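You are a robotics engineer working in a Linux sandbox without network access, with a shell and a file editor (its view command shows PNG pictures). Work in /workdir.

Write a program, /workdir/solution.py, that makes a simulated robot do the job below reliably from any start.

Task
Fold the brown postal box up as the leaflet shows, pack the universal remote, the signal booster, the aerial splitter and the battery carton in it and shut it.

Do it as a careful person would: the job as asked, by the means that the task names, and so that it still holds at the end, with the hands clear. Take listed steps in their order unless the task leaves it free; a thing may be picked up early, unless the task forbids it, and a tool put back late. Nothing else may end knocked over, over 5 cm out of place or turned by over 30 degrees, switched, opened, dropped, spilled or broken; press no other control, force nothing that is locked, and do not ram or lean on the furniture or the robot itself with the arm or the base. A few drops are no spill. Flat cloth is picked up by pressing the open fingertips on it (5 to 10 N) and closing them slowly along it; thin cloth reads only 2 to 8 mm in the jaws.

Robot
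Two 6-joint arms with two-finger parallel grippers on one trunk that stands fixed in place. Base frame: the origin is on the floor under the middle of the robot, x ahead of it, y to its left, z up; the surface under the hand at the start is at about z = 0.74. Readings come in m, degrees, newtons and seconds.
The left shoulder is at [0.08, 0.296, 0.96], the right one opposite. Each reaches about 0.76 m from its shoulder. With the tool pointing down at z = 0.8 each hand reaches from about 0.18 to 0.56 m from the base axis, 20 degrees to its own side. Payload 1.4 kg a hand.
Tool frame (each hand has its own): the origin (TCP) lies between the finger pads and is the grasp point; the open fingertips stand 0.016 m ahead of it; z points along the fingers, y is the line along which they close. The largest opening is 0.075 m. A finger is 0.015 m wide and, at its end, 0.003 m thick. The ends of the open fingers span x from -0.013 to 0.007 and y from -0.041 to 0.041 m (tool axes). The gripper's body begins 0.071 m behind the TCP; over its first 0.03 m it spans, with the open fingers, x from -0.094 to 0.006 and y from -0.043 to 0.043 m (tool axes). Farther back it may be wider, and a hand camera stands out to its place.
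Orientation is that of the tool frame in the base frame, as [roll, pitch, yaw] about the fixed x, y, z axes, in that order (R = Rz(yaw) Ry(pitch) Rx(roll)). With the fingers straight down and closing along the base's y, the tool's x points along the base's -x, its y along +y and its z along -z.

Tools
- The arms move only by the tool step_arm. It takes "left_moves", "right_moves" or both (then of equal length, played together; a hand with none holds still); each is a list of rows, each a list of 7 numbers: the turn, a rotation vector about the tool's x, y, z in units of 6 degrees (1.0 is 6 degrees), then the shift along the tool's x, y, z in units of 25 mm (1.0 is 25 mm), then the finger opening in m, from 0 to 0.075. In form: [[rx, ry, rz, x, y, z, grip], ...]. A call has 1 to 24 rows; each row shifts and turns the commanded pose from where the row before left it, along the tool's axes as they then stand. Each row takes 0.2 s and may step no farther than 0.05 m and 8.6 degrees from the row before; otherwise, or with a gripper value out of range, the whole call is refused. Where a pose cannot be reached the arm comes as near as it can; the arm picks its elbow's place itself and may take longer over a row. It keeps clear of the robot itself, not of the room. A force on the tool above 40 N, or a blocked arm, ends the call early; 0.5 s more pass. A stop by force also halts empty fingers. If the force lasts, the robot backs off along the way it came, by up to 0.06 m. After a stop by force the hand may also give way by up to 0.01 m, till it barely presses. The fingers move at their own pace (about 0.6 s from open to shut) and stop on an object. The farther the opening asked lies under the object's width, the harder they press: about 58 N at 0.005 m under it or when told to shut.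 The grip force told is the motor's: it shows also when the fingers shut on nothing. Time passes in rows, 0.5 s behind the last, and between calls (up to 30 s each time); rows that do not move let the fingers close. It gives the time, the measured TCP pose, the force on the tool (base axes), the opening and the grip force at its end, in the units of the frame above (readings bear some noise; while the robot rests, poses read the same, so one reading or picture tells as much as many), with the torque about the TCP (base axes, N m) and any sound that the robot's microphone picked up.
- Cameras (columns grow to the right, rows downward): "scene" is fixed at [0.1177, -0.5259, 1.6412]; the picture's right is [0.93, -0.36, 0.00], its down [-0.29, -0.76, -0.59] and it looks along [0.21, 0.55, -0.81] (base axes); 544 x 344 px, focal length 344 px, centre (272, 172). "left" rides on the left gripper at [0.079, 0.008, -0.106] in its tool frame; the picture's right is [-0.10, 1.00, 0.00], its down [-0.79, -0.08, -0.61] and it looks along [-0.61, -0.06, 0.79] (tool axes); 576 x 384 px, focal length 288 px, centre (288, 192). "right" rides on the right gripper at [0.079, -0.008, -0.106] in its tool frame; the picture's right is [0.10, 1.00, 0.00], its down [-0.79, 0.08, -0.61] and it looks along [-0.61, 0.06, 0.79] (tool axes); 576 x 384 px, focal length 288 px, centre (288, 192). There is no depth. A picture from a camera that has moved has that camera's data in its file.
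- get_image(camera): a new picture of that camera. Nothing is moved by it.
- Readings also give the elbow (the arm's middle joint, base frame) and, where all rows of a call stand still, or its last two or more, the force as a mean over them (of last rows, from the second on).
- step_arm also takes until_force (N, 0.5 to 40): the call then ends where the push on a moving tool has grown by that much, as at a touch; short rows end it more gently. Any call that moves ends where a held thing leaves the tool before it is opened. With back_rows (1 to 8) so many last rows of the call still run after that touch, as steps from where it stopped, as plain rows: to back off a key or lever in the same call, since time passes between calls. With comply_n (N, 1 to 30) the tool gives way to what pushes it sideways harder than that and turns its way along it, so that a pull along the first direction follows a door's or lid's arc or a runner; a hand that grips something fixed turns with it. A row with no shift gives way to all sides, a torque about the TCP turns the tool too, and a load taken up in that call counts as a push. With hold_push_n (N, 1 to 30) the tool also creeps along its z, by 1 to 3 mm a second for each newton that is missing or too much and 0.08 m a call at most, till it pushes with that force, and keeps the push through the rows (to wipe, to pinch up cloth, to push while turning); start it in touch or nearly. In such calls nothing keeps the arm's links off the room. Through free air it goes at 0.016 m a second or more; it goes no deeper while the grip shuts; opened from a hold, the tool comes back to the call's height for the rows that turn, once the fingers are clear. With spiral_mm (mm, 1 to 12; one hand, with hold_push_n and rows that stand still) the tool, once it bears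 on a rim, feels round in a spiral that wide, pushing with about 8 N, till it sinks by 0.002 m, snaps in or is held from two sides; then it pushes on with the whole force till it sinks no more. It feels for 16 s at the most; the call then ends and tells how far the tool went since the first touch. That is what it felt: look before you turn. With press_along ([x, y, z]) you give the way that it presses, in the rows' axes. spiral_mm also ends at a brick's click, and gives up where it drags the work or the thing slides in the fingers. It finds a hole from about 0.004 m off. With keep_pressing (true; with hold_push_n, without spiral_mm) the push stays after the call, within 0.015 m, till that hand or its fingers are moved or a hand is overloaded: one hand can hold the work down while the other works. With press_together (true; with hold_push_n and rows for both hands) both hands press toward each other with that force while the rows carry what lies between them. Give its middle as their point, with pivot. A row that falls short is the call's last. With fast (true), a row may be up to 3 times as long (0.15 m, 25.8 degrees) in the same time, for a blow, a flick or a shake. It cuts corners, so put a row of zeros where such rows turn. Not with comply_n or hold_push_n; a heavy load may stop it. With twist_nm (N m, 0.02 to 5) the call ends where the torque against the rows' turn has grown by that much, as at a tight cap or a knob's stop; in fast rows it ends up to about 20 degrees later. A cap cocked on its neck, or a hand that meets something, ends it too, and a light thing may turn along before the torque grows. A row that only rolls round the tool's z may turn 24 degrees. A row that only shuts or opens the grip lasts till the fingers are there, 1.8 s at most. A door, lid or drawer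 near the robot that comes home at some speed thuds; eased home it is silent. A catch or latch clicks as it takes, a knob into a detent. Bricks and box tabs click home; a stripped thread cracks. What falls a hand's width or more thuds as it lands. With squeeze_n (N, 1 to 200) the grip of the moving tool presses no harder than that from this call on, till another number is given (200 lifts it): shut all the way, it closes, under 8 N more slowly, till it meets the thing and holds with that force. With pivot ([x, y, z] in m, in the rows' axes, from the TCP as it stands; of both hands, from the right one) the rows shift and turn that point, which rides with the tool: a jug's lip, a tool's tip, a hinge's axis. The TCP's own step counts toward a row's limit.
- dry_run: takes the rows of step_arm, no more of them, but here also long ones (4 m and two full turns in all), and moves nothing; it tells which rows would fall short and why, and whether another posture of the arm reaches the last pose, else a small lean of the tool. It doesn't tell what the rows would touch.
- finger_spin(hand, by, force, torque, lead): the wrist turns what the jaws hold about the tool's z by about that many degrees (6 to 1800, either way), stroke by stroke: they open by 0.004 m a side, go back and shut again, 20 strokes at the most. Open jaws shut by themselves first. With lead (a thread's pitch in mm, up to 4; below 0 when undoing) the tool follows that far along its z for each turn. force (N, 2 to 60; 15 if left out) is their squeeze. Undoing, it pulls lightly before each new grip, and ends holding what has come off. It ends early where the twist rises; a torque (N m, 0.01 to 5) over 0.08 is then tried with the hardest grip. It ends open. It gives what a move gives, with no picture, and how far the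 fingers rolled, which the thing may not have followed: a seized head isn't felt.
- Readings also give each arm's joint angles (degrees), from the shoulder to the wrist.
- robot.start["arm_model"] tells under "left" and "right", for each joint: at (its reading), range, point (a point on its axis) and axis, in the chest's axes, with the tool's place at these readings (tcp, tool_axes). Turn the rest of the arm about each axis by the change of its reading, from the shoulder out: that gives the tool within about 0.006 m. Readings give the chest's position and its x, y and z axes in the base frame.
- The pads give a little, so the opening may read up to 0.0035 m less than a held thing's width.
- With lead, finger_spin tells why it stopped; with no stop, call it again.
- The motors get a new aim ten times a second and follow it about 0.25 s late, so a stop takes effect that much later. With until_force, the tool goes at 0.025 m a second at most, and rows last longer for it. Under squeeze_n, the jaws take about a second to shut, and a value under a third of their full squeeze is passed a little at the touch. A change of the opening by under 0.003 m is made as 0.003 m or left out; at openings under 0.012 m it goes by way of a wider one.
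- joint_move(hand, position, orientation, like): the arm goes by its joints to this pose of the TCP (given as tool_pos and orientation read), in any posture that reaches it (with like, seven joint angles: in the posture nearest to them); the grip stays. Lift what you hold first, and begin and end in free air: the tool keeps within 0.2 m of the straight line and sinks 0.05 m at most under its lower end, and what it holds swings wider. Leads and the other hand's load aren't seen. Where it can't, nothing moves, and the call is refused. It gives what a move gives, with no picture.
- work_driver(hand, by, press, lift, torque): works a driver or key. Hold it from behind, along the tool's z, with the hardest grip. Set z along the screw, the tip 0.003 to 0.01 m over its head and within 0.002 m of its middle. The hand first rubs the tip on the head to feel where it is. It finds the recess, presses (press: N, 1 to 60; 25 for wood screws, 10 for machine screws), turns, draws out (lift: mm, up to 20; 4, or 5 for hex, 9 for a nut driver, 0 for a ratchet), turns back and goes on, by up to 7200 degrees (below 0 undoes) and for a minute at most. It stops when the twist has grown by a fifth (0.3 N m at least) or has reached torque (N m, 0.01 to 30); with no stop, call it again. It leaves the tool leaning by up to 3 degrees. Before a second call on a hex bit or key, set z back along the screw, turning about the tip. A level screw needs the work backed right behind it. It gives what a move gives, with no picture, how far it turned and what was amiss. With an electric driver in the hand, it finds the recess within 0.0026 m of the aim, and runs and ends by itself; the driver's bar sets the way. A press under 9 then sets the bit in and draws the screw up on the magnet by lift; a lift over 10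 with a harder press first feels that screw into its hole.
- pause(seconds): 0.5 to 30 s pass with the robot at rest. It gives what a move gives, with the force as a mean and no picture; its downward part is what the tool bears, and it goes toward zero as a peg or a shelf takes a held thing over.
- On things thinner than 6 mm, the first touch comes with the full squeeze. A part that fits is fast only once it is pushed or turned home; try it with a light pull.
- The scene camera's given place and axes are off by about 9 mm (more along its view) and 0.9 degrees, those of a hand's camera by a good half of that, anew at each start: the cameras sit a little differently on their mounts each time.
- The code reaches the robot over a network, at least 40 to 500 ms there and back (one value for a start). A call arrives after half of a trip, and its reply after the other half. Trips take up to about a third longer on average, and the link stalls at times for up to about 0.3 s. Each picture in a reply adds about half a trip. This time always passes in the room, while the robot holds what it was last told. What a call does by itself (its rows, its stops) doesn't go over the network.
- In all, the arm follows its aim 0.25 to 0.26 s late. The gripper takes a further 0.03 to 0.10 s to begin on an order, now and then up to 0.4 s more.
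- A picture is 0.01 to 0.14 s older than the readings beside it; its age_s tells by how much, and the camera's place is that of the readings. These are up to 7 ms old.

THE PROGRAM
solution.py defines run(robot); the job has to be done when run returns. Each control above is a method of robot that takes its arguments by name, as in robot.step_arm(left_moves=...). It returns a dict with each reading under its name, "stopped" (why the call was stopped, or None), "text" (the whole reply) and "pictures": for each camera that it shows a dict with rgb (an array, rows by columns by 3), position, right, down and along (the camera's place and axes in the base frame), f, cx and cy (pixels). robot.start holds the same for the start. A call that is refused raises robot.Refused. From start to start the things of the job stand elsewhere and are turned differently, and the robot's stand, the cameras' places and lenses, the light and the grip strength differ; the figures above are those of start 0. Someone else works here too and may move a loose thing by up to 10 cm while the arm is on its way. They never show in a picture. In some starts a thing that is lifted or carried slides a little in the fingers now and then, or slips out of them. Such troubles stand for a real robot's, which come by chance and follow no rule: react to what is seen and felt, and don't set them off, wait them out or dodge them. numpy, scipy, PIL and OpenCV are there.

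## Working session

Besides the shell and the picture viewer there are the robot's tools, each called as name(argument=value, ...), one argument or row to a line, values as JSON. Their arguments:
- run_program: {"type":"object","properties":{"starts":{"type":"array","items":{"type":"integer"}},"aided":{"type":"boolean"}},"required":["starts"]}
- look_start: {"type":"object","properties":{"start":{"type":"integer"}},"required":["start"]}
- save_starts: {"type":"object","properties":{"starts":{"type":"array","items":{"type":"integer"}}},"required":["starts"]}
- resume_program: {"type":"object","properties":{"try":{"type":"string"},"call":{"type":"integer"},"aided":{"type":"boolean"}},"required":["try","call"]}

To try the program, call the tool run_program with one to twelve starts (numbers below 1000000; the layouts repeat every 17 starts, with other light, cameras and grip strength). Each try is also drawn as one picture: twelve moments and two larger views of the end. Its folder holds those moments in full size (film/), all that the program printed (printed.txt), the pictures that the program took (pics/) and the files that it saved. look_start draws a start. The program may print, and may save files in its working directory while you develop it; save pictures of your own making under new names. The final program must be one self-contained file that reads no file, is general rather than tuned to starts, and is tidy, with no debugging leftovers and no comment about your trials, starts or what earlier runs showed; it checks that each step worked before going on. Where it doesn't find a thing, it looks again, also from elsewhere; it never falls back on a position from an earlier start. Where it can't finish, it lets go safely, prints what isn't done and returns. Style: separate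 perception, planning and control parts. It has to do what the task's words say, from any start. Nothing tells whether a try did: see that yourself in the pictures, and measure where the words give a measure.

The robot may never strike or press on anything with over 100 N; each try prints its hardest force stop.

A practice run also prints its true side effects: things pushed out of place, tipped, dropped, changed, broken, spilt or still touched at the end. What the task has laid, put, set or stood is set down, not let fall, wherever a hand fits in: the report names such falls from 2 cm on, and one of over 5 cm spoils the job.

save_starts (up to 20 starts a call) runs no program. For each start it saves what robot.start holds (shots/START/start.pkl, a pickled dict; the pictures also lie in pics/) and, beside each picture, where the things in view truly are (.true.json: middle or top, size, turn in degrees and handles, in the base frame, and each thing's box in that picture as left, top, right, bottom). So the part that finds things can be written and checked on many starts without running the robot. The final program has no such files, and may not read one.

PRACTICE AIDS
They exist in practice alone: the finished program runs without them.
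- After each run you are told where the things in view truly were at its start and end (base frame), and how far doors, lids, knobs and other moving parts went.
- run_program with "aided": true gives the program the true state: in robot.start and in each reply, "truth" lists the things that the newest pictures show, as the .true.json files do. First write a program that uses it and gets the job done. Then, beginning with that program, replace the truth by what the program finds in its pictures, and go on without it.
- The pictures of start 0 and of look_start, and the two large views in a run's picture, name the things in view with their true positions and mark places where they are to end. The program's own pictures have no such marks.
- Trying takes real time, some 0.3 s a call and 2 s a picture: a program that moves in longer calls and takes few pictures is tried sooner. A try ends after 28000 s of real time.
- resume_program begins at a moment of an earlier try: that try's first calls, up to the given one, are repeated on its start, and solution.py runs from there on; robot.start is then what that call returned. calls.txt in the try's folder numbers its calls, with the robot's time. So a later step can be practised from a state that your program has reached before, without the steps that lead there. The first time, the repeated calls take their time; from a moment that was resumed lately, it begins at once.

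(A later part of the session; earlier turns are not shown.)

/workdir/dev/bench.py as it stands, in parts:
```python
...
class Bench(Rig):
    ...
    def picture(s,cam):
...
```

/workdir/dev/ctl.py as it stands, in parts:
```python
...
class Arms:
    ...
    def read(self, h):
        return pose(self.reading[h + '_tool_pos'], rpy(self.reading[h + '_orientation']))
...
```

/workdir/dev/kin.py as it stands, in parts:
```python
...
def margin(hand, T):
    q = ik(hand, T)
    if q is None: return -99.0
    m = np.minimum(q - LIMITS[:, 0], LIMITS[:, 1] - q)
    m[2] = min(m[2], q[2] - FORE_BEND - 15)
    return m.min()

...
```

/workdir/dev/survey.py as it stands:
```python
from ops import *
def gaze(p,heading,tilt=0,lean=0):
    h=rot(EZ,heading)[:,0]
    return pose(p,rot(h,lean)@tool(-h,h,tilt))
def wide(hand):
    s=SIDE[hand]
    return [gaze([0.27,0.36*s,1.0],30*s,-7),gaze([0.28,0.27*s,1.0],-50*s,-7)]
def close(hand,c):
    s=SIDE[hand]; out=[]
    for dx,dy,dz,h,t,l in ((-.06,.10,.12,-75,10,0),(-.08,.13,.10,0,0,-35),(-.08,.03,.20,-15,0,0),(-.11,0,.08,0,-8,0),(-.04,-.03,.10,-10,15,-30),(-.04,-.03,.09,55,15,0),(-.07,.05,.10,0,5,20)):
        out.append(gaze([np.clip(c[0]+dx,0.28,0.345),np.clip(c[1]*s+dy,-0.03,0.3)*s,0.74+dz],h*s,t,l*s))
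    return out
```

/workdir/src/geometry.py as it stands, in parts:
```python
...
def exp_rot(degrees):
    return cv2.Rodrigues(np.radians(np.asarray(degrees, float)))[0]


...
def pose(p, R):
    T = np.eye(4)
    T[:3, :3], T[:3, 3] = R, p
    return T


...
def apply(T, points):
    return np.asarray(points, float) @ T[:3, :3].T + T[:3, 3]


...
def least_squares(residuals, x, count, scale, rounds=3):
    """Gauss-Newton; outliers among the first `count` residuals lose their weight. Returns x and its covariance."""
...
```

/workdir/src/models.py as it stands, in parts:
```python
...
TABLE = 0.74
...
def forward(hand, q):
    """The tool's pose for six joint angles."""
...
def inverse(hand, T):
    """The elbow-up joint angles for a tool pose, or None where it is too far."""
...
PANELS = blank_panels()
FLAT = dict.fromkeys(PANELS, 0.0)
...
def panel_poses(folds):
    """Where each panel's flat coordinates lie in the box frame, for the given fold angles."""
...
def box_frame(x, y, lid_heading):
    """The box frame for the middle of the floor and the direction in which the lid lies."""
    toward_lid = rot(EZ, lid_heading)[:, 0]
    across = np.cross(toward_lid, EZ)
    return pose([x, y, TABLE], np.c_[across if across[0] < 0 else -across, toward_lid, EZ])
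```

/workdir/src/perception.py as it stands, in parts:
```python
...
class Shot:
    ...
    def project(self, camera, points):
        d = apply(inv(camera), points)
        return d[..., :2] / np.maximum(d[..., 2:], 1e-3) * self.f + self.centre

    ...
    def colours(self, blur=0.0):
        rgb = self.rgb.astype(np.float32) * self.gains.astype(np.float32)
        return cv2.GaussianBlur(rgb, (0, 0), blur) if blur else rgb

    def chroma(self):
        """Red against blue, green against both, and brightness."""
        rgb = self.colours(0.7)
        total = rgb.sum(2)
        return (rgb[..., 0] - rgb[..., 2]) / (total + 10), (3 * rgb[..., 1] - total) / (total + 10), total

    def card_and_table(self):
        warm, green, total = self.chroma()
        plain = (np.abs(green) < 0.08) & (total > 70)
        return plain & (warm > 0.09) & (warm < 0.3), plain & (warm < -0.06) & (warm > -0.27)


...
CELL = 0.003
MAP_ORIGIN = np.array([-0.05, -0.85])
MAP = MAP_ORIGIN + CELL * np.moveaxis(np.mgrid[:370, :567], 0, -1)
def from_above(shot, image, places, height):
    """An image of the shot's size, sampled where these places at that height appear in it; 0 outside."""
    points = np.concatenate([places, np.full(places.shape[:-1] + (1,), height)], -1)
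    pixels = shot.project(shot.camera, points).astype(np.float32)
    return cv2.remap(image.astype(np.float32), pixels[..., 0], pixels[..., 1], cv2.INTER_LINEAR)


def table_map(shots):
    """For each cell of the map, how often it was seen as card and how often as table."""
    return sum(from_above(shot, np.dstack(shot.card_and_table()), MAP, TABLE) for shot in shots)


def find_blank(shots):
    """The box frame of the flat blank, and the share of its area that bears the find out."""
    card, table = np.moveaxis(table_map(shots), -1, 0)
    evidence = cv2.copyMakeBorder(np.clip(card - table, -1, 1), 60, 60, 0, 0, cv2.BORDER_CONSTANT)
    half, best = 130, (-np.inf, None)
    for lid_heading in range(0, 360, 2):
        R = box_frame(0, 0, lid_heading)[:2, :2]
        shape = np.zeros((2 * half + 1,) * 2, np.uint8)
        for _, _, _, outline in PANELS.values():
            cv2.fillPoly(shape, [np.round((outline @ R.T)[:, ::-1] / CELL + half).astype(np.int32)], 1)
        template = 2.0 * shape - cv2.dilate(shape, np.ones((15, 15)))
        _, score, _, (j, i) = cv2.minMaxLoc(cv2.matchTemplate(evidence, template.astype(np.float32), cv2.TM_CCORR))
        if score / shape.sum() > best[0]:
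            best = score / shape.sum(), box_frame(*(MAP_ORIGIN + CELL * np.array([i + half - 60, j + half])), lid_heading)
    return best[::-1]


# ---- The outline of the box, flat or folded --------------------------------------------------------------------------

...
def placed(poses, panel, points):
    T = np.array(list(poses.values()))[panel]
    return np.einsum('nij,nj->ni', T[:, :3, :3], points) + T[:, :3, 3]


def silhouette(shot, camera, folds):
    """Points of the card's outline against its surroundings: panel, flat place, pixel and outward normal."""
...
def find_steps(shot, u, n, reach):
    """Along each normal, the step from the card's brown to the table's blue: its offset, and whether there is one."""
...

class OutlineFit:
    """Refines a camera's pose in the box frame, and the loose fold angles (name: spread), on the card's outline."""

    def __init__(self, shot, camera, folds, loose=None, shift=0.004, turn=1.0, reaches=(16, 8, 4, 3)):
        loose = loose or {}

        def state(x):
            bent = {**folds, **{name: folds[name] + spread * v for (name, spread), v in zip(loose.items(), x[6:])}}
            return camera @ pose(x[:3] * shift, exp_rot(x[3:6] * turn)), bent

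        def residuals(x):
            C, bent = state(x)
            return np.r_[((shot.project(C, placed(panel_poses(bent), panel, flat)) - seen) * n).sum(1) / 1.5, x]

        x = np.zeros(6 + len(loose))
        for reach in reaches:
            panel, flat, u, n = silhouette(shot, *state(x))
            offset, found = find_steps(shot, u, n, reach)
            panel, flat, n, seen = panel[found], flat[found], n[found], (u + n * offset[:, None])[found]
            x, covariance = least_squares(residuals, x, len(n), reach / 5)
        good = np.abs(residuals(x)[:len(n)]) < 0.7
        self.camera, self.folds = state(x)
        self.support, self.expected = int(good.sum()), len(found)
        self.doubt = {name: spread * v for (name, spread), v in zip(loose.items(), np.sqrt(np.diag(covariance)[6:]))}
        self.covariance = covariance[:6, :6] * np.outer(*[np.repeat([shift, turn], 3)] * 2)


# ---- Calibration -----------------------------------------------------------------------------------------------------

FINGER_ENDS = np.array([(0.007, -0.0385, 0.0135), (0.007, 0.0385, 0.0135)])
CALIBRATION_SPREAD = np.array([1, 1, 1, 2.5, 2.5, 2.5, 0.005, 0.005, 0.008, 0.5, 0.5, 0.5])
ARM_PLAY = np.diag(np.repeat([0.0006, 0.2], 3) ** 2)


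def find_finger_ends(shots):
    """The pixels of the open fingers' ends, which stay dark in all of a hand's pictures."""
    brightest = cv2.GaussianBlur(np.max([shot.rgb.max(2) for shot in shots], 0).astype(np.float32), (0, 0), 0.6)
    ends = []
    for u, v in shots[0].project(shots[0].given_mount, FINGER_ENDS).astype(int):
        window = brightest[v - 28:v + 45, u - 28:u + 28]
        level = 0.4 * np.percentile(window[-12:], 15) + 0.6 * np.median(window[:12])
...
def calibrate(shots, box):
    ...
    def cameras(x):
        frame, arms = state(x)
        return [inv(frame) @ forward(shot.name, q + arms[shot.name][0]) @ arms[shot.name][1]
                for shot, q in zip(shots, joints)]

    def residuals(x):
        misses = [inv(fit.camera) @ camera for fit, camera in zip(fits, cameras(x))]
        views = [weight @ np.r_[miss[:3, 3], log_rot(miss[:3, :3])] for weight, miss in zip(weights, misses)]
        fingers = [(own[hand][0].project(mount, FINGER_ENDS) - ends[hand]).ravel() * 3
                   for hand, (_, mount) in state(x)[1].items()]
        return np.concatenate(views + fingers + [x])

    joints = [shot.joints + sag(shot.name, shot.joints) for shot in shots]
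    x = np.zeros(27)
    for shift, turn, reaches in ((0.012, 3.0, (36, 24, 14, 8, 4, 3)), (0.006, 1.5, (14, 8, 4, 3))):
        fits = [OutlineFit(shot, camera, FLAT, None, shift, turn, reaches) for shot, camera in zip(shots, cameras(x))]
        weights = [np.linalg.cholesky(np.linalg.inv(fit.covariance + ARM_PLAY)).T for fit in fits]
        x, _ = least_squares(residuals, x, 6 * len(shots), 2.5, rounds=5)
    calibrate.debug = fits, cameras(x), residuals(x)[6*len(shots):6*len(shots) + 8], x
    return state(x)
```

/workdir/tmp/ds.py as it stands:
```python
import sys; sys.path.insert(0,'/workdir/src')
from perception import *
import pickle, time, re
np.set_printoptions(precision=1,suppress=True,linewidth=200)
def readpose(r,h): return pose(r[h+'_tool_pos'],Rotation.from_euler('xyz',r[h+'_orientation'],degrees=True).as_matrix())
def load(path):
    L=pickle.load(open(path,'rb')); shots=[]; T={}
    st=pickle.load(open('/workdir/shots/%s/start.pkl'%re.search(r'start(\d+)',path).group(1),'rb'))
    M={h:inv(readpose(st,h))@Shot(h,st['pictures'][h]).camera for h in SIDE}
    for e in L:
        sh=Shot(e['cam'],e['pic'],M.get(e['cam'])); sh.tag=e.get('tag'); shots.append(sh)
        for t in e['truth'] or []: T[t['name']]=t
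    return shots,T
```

```bash
cd /workdir && for r in 023 024 025 026 027 028 029; do echo "=== $r"; tail -n +5 runs/${r}_start0/solution.py; done
```

```text
=== 023
    w=Bench(robot,'b'); F,L=w.F,w.L
    RH=tool(vec(-w.far),-EY,32); p=vec(10,55)
    hold(w,L,p,RH)
    for s,tests in ((1,[(135,6,0),(135,6,30),(135,6,90),(135,6,240)]),(-1,[(155,18,0),(165,28,0),(165,28,0),(165,28,30),(165,28,90)])):
        name='side'+'+-'[s<0]; inward=vec(-s)
        R=tool(-EY,inward*8+EY*15,17); point=pad(R,inward,0.03)
        def at(a,back=0,up=0,push=0):
            q,n=against(name,{**w.folds,name:a},(s*139,-25),R,point)
            return w.aim(q-back*n+vec(z=up),R,point,0.03,n*push)
        w.move({F:at(70,8,50)},by_joints=True,rest=2); w.look(F)
        w.move({F:at(70,8)})
        for top,push,wait in tests:
            w.move({F:[at(a,push=np.interp(a,[75,130,top+1],[1,5,push])) for a in np.linspace(80,top,8)]},step=0.012,rest=2)
            for k in range(wait//30): robot.pause(seconds=30)
            w.tell('pushed %d %d %d F%.0f'%(top,push,wait,F.force[2]),F,point,[name,'front ear'+name[-1]])
            w.move({F:[at(a,3) for a in np.linspace(top,70,6)]+[at(70,8)]},step=0.015,rest=3)
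            w.tell('   free',F,point,[name,'front ear'+name[-1]],True)
        rise(w,[F])
    fold_ear(w,F,-1,-1,18)
    robot.pause(seconds=30); w.tell('later',F)
=== 024
    F,L=w.F,w.L; inward=vec(-s); name='side'+'+-'[s<0]
    pick_up_edge(w,F,name,vec(s*150.8,-20),inward,-EY)
    RH=tool(vec(-w.far),-EY,32); p=vec(10,55)
    R=tool(-EY,inward*8+EY*15,17)
    w.move({F:w.aim(vec(s*160,-25,25),R,pad(R,inward))})
    hold(w,L,p,RH)
    raise_panel(w,F,name,vec(s*101.5,-25),inward,49.3,R,156,20,14)
    rise(w,[F]); unhold(w,L,p,RH)
def run(robot):
    w=Bench(robot); F,L=w.F,w.L
    side(w,w.far)
    drag(w,{F:(vec(20,-110),tool(vec(-w.far),EY,20)),L:(vec(20,190),tool(vec(-w.far),-EY,20))},pose([0.385,0.04,0.74],rot(EZ,180)))
    w.tell('dragged',F,fix=True)
    side(w,-w.far); w.save('b')
    RH=tool(vec(-w.far),-EY,32); p=vec(20,60)
    hold(w,L,p,RH)
    for s in (-1,1): fold_ear(w,F,s,-1)
    rise(w,[F]); unhold(w,L,p,RH); w.save('c')
=== 025
    w=Bench(robot,'b'); F,L=w.F,w.L
    RH=tool(vec(-w.far),-EY,32); p=vec(20,60)
    hold(w,L,p,RH)
    for s in (-1,1): fold_ear(w,F,s,-1)
    rise(w,[F]); unhold(w,L,p,RH); w.save('c')
    w.move({L:park(w,L)},by_joints=True,step=0.045)
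    RH=tool(vec(-w.far),EY,32); p=vec(22,-35)
    hold(w,F,p,RH)
    for s in (-1,1): fold_ear(w,L,s,1)
    rise(w,[L]); unhold(w,F,p,RH); w.save('d')
    w.move({F:w.aim(vec(0,-130,110),tool(vec(-w.far)))},rest=2); w.tell('start',F,fix=True)
    pick_up_edge(w,F,'inner',vec(18,-185.3),EY,vec(-w.far),top=33)
    RH=tool(vec(-w.far),-EY,32); p=vec(20,15)
    hold(w,L,p,RH)
    roll_front(w,F); w.save('f')
=== 026
    w=Bench(robot,'d'); F,L=w.F,w.L
    w.move({F:park(w,F)},by_joints=True,step=0.045)
    RH=tool(vec(-w.far),EY,32); p=vec(22,-30)
    hold(w,F,p,RH)
    for s in (1,-1): square_side(w,L,s,1)
    rise(w,[L]); unhold(w,F,p,RH)
    w.move({L:w.aim(vec(20,150,110),tool(vec(-w.far),-EY,32))},by_joints=True)
    pick_up_edge(w,F,'inner',vec(18,-185.3),EY,vec(-w.far),top=33)
    RH=tool(vec(-w.far),-EY,32); p=vec(20,15)
    hold(w,L,p,RH)
    raise_front(w,F); w.save('e')
    press_rim(w,F)
    tuck_inner(w,F); w.save('f')
=== 027
    w=Bench(robot,'e'); F,L=w.F,w.L
    tuck_inner(w,F); w.save('f')
=== 028
    w=Bench(robot,'f'); F,L=w.F,w.L
    unhold(w,L,vec(20,15),tool(vec(-w.far),-EY,32),100)
    w.move({L:park(w,L)},by_joints=True,step=0.045)
    press_top(w,F); w.save('g')
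    RH=tool(vec(-w.far),EY,32); p=vec(15,150)
    for s in (1,-1):
        inward=vec(-s); name='wing'+'+-'[s<0]
        w.move({F:w.aim(vec(15,60,130),RH,grip=0)},by_joints=True)
        pick_up_edge(w,L,name,vec(s*138.4,228),inward,EY)
        R=tool(EY,inward*8-EY*15,17)
        w.move({L:w.aim(vec(s*148,238,25),R,pad(R,inward))})
        hold(w,F,p,RH)
        raise_panel(w,L,name,vec(s*96.8,238),inward,41.6,R,170,8,12)
        rise(w,[L]); unhold(w,F,p,RH)
    w.save('h')
    w.move({F:w.aim(vec(15,60,130),RH,grip=0)},by_joints=True)
    pick_up_edge(w,L,'flap',vec(15,325),-EY,vec(1))
    R=tool(vec(1),-EY,8)
    w.move({L:w.aim(vec(15,335,25),R,pad(R,-EY))})
    hold(w,F,p,RH)
    raise_panel(w,L,'flap',vec(15,283.5),-EY,41.5,R,180,12,18)
    rise(w,[L]); unhold(w,F,p,RH); w.save('i')
=== 029
    w=Bench(robot,'e'); F,L=w.F,w.L
    tuck_inner(w,F); w.save('f')
```

```bash
cd /workdir/tmp && cat > t6.py <<'E'
from ds import *
sys.path.insert(0,'/workdir/dev')
import survey as sv
np.set_printoptions(precision=2)
D=pickle.load(open('cal.pkl','rb'))
for s,(shots,T,B,arms) in D.items():
    t=T['brown postal box']; c=np.array(t['centre'])+rot(EZ,t['yaw'])@[0,.07,0]
    for h in SIDE:
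        sd=SIDE[h]
        P=sv.wide(h)+[X for X in sv.close(h,c) if sv.margin(h,X)>=3]+[sv.gaze([0.30,0.33*sd,0.93],0,0),sv.gaze([0.30,0.30*sd,0.90],-25*sd,25)]
        U=[u for u in shots if u.name==h]
        e=np.array([u.joints-inverse(h,X) for u,X in zip(U,P)]); d=np.array([(forward(h,u.joints)[:3,3]-X[:3,3])/MM for u,X in zip(U,P)])
        print(s,h[0],'dq mean',e.mean(0),'std',e.std(0),'pos',d.mean(0).round(1),d.std(0).round(1))
E
python3 t6.py
```

```text
0 l dq mean [ 0.04 -0.32  0.1   0.31  0.09  0.11] std [0.18 0.36 0.35 0.52 0.51 0.38] pos [-1.4  0.3  0.8] [1.6 1.6 1. ]
0 r dq mean [ 0.03 -0.07  0.1   0.06  0.08  0.03] std [0.11 0.19 0.22 0.42 0.48 0.51] pos [-0.8 -0.3 -0.4] [0.8 1.7 1.3]
1 l dq mean [ 0.09 -0.08 -0.03  0.27  0.14  0.13] std [0.18 0.18 0.27 0.4  0.56 0.42] pos [-0.9 -0.   0.2] [1.4 1.5 1. ]
1 r dq mean [ 0.01 -0.15  0.06  0.17  0.03  0.07] std [0.14 0.35 0.34 0.45 0.53 0.44] pos [-0.8 -0.4  0.3] [1.1 1.7 1.8]
2 l dq mean [ 0.04 -0.22  0.11  0.25  0.09  0.06] std [0.16 0.23 0.27 0.45 0.52 0.68] pos [-1.3  0.3  0.5] [0.9 1.7 1.5]
2 r dq mean [-0.13 -0.17  0.19  0.09  0.03 -0.06] std [0.15 0.28 0.33 0.54 0.52 0.46] pos [-1.2 -0.6 -0.1] [1.1 1.8 1.5]
3 l dq mean [ 0.04 -0.12  0.23 -0.03  0.03  0.13] std [0.21 0.38 0.5  0.51 0.54 0.47] pos [-0.8  0.2 -0.4] [1.2 1.9 1.6]
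3 r dq mean [ 0.01  0.1  -0.12  0.06  0.04  0.13] std [0.12 0.2  0.23 0.35 0.55 0.69] pos [-0.1  0.1 -0.3] [0.9 1.7 1.3]
4 l dq mean [-0.02  0.   -0.16  0.3   0.09  0.07] std [0.21 0.3  0.4  0.52 0.53 0.63] pos [-0.8  0.3  0.3] [1.3 1.9 1.7]
4 r dq mean [ 0.05 -0.06  0.08  0.07  0.14  0.09] std [0.14 0.26 0.3  0.34 0.55 0.53] pos [-0.7 -0.3 -0.1] [0.8 2.2 1. ]
5 l dq mean [-0.03 -0.21  0.23  0.07  0.01 -0.01] std [0.18 0.27 0.24 0.5  0.46 0.51] pos [-1.3  0.4 -0.1] [1.5 1.8 1.2]
5 r dq mean [ 0.07 -0.18  0.21  0.05  0.15  0.2 ] std [0.19 0.2  0.21 0.39 0.46 0.48] pos [-0.8 -0.4 -0. ] [1.1 1.9 1.1]
6 l dq mean [ 0.03 -0.05 -0.03  0.1   0.09  0.17] std [0.12 0.21 0.21 0.39 0.61 0.58] pos [-0.4 -0.1  0.1] [0.7 1.8 1.2]
6 r dq mean [-0.02 -0.15  0.06  0.2   0.05  0.12] std [0.07 0.31 0.43 0.56 0.45 0.58] pos [-0.9 -0.3  0.4] [1.2 1.5 1.6]
7 l dq mean [-0.06 -0.08  0.09  0.16  0.05 -0.01] std [0.34 0.39 0.43 0.55 0.46 0.58] pos [-1.   0.7 -0.1] [0.6 2.5 1.8]
7 r dq mean [-0.02 -0.12  0.08  0.15  0.03  0.12] std [0.29 0.26 0.36 0.52 0.56 0.51] pos [-1.  -0.3 -0. ] [1.3 2.2 1. ]
8 l dq mean [ 0.01 -0.01  0.02  0.22  0.08  0.06] std [0.16 0.28 0.37 0.48 0.45 0.53] pos [-0.6  0.4 -0.2] [0.9 1.5 1.7]
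8 r dq mean [-0.03 -0.08  0.17 -0.04  0.09  0.06] std [0.1  0.23 0.23 0.38 0.48 0.5 ] pos [-0.7 -0.5 -0.5] [1.1 1.6 1.3]
```

```bash
cd /workdir && python3 -c "
import pickle,numpy as np,cv2
ims=[]
for r,idx in (('024',[3,5,11,13,17]),('025',[3,8,12,14]),('026',[3,7,8]),('030',[-1]),('031',[5,11,-1])):
    L=pickle.load(open(f'runs/{r}_start0/log.pkl','rb')); print(r,len(L))
    for i in idx:
        e=L[min(i,len(L)-1)]; im=cv2.resize(e['pic']['rgb'],(480,320),interpolation=cv2.INTER_AREA); cv2.putText(im,'%s/%d'%(r,i),(5,310),0,.6,(255,255,0)); ims.append(im)
cv2.imwrite('tmp/m.png',np.vstack([np.hstack(ims[i:i+4]) for i in range(0,len(ims),4)])[...,::-1])
"
```

```text
024 15
025 28
026 18
030 10
031 21
```

View /workdir/tmp/m.png

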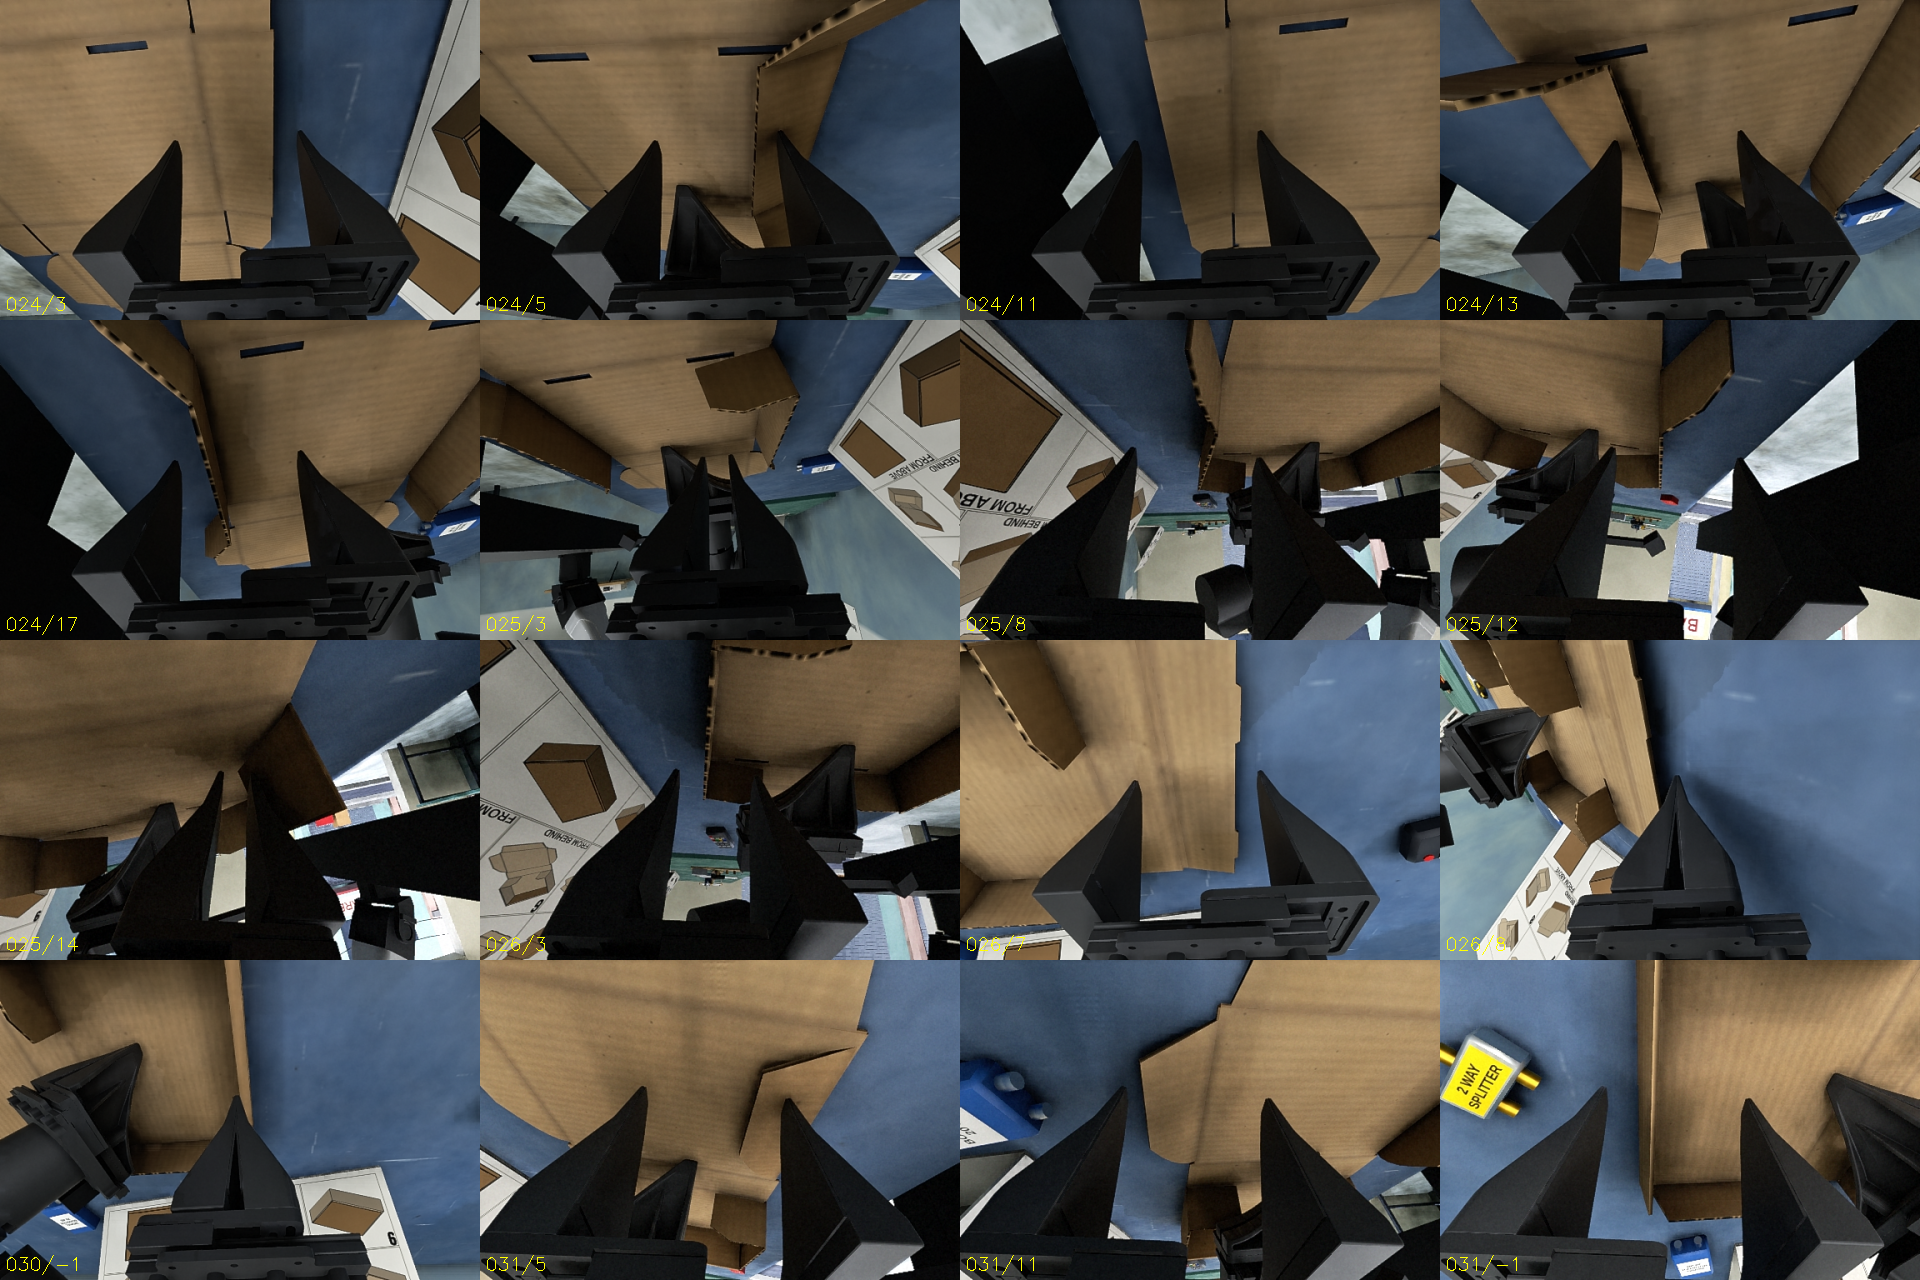

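```bash
cd /workdir && python3 - <<'E'
p='src/perception.py'; s=open(p).read()
i=s.index('def find_blank(shots):'); j=s.index('# ---- The outline of the box')
s=s[:i]+'''def find_box(shots, folds, lid_headings):
    """The box frame at which the box's shadow from above fits the brown on the table best, and how well (about 1)."""
    card, table = np.moveaxis(table_map(shots), -1, 0)
    evidence = cv2.copyMakeBorder(np.clip(card - table, -1, 1), 60, 60, 0, 0, cv2.BORDER_CONSTANT)
    corners = [apply(T, np.c_[PANELS[name][3], 0 * PANELS[name][3][:, 0]]) for name, T in panel_poses(folds).items()]
    half, best = 130, (None, -np.inf)
    for lid_heading in lid_headings:
        R = box_frame(0, 0, lid_heading)[:3, :3]
        shape = np.zeros((2 * half + 1,) * 2, np.uint8)
        for outline in corners:
            cv2.fillPoly(shape, [np.round((outline @ R.T)[:, 1::-1] / CELL + half).astype(np.int32)], 1)
        template = 2.0 * shape - cv2.dilate(shape, np.ones((15, 15)))
        _, score, _, (j, i) = cv2.minMaxLoc(cv2.matchTemplate(evidence, template.astype(np.float32), cv2.TM_CCORR))
        if score / shape.sum() > best[1]:
            best = box_frame(*(MAP_ORIGIN + CELL * np.array([i + half - 60, j + half])), lid_heading), score / shape.sum()
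    return best


def fit_line(points):
    """The nearly straight ahead facing line x = a + b y that most points lie on: a, b and those points."""
    slopes = np.linspace(-0.45, 0.45, 61)
    rests = points[:, 0] - slopes[:, None] * points[:, 1]
    near = np.abs(rests[:, :, None] - rests[:, None, :]) < 0.006
    k, i = np.unravel_index(near.sum(2).argmax(), rests.shape)
    b, a = np.polyfit(points[near[k, i], 1], points[near[k, i], 0], 1)
    return a, b, points[near[k, i]]


def find_table_edge(shots):
    """How far ahead the table's near edge runs."""
    card, table = np.moveaxis(table_map(shots) > 0.5, -1, 0)
    solid = cv2.morphologyEx((card | table).astype(np.uint8), cv2.MORPH_OPEN, np.ones((25, 9)))
    first = solid.argmax(0)
    columns = [j for j in range(len(first)) if abs(MAP[0, j, 1]) < 0.55 and table[first[j] + 3, j]]
    return fit_line(MAP[first[columns], columns])[0] if len(columns) > 30 else None


def find_leaflet(shots, edge):
    """The two ends of the line on which the leaflet stands, or None."""
    votes = 0
    for shot in shots:
        (card, table), (warm, green, total) = shot.card_and_table(), shot.chroma()
        if table.any():
            white = (np.abs(warm - 0.03) < 0.07) & (np.abs(green) < 0.06) & (total > 1.2 * np.median(total[table]))
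            votes = votes + from_above(shot, 1.0 * white - table, MAP, TABLE)
    white = cv2.morphologyEx(((votes > 0.5) & (MAP[..., 0] > edge + 0.2)).astype(np.uint8), cv2.MORPH_OPEN, np.ones((3, 3)))
    count, labels, stats, _ = cv2.connectedComponentsWithStats(white)
    if count < 2 or stats[1:, cv2.CC_STAT_AREA].max() < 1000:
        return None
    sheet = labels == 1 + stats[1:, cv2.CC_STAT_AREA].argmax()
    columns = np.nonzero(sheet.any(0))[0]
    a, b, foot = fit_line(MAP[sheet.argmax(0)[columns], columns])
    return np.array([[a + b * y, y] for y in (foot[:, 1].min(), foot[:, 1].max())])


'''+s[j:]
i=s.index('class OutlineFit:'); j=s.index('# ---- Calibration')
s=s[:i]+'''class OutlineFit:
    """Refines the box frame, the camera's pose and the fold angles on the card's outline in one picture.

    slide and play tell how far (m, degrees) the box and the camera may be off, doubts how far each fold may be.
    """

    def __init__(self, shot, camera, box, folds, doubts, slide, play, reaches):
        loose = [name for name in doubts if doubts[name] > 0]
        spread = np.r_[slide[0], slide[0], slide[1], np.repeat(play, 3), [doubts[name] for name in loose]]

        def state(x):
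            x = x * spread
            return (box @ pose(vec(*x[:2]), rot(EZ, x[2])), camera @ pose(x[3:6], exp_rot(x[6:9])),
                    {**folds, **{name: folds[name] + change for name, change in zip(loose, x[9:])}})

        def view(x):
            frame, eye, bent = state(x)
            return inv(frame) @ eye, bent

        def residuals(x):
            eye, bent = view(x)
            return np.r_[((shot.project(eye, placed(panel_poses(bent), panel, flat)) - seen) * n).sum(1) / 1.5, x]

        x = np.zeros(len(spread))
        for reach in reaches:
            panel, flat, u, normals = silhouette(shot, *view(x))
            offset, found = find_steps(shot, u, normals, reach)
            panel, flat, n, seen = panel[found], flat[found], normals[found], (u + normals * offset[:, None])[found]
            x, covariance = least_squares(residuals, x, len(n), reach / 5)
        self.box, self.camera, self.folds = state(x)
        covariance = covariance * np.outer(spread, spread)
        self.camera_covariance = covariance[3:9, 3:9]
        self.doubts = {**doubts, **dict(zip(loose, np.sqrt(np.diag(covariance)[9:])))}
        self.support = int((np.abs(residuals(x)[:len(n)]) < 0.8).sum())
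        card, table = shot.card_and_table()
        inner, outer = (np.moveaxis(u + k * normals, -1, 0)[::-1] for k in (-2.5, 5))
        self.against = int((map_coordinates(table, inner, order=0) | map_coordinates(card, outer, order=0)).sum())
        self.merit = self.support - self.against - x @ x / 2


'''+s[j:]
s=s.replace('''        return [inv(frame) @ forward(shot.name, q + arms[shot.name][0]) @ arms[shot.name][1]
                for shot, q in zip(shots, joints)]
''','''        return [inv(frame) @ forward(shot.name, q + arms[shot.name][0]) @ arms[shot.name][1]
                for shot, q in zip(shots, joints)]
''')
s=s.replace('''    for shift, turn, reaches in ((0.012, 3.0, (36, 24, 14, 8, 4, 3)), (0.006, 1.5, (14, 8, 4, 3))):
        fits = [OutlineFit(shot, camera, FLAT, None, shift, turn, reaches) for shot, camera in zip(shots, cameras(x))]
        weights = [np.linalg.cholesky(np.linalg.inv(fit.covariance + ARM_PLAY)).T for fit in fits]
''','''    for play, reaches in (((0.012, 3.0), (36, 24, 14, 8, 4, 3)), ((0.006, 1.5), (14, 8, 4, 3))):
        fits = [OutlineFit(shot, camera, np.eye(4), FLAT, {}, (0, 0), play, reaches)
                for shot, camera in zip(shots, cameras(x))]
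        weights = [np.linalg.cholesky(np.linalg.inv(fit.camera_covariance + ARM_PLAY)).T for fit in fits]
''')
s+='''

# ---- The things to pack ----------------------------------------------------------------------------------------------

def thing_mask(shot, name):
    """The pixels that have the colour by which a thing is known."""
    r, g, b = np.moveaxis(shot.colours(0.5), -1, 0) + 4
    if name == 'battery carton':
        return r > 2.1 * np.maximum(g, b)
    if name == 'aerial splitter':
        return (g > 0.8 * r) & (r > 0.9 * g) & (g > 2.0 * b)
    if name == 'signal booster':
        return (b > 2.5 * r) & (b > 1.45 * g)
    return (np.maximum(r, b) < 1.28 * np.minimum(r, b)) & (g < 1.2 * r) & (r + g + b < 0.75 * shot.typical_brightness())
'''
open(p,'w').write(s)
E
cat > tmp/t7.py <<'E'
from ds import *
D=pickle.load(open('cal.pkl','rb'))
np.set_printoptions(precision=3)
for s,(shots,T,B,arms) in D.items():
    U=[u for u in shots if u.tag in('wide','far')]
    t0=time.time(); e=find_table_edge(U); print(s,'%.3f'%e,find_leaflet(U,e).tolist(),time.time()-t0)
ims=[]
for s,k in ((0,1),(1,3),(2,4),(4,3),(5,4),(7,2),(8,1),(3,1)):
    u=D[s][0][k]; r,g,b=np.moveaxis(u.colours(0.5),-1,0)+4
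    ims+=[u.colours().clip(0,255).astype(np.uint8),cv2.applyColorMap(np.clip(np.log(b/r)*90+128,0,255).astype(np.uint8),cv2.COLORMAP_TURBO)[...,::-1]]
cv2.imwrite('m.png',cv2.resize(np.vstack([np.hstack(ims[i:i+4]) for i in range(0,16,4)]),None,fx=.8,fy=.8)[...,::-1])
E
cd tmp; python3 t7.py
```

```text
0 0.169 [[0.609121274409044, -0.11199999999999999], [0.5485909558067833, 0.30200000000000016]] 0.46085047721862793
1 0.168 [[0.5890059934072518, -0.19899999999999995], [0.5896748576565778, 0.22099999999999997]] 0.33686041831970215
2 0.300 [[0.7661441414444113, -0.23199999999999998], [0.7513877734492057, 0.18800000000000006]] 0.3442869186401367
3 0.203 [[0.6174118191161355, -0.136], [0.6362572456320656, 0.27800000000000014]] 0.31870007514953613
4 0.295 [[0.7833388323389749, -0.1479999999999999], [0.7430357887901293, 0.263]] 0.37048864364624023
5 0.267 [[0.7186092497430625, -0.33399999999999996], [0.6624411099691676, 0.08000000000000007]] 0.3205678462982178
6 0.228 [[0.6469330371310695, -0.22299999999999998], [0.7231983497302439, 0.18499999999999994]] 0.3982245922088623
7 0.265 [[0.7829346939309565, -0.367], [0.7249696936800014, 0.04400000000000004]] 0.3236081600189209
8 0.271 [[0.7365106382978722, -0.39099999999999996], [0.7433750759878419, 0.026000000000000023]] 0.366976261138916
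```

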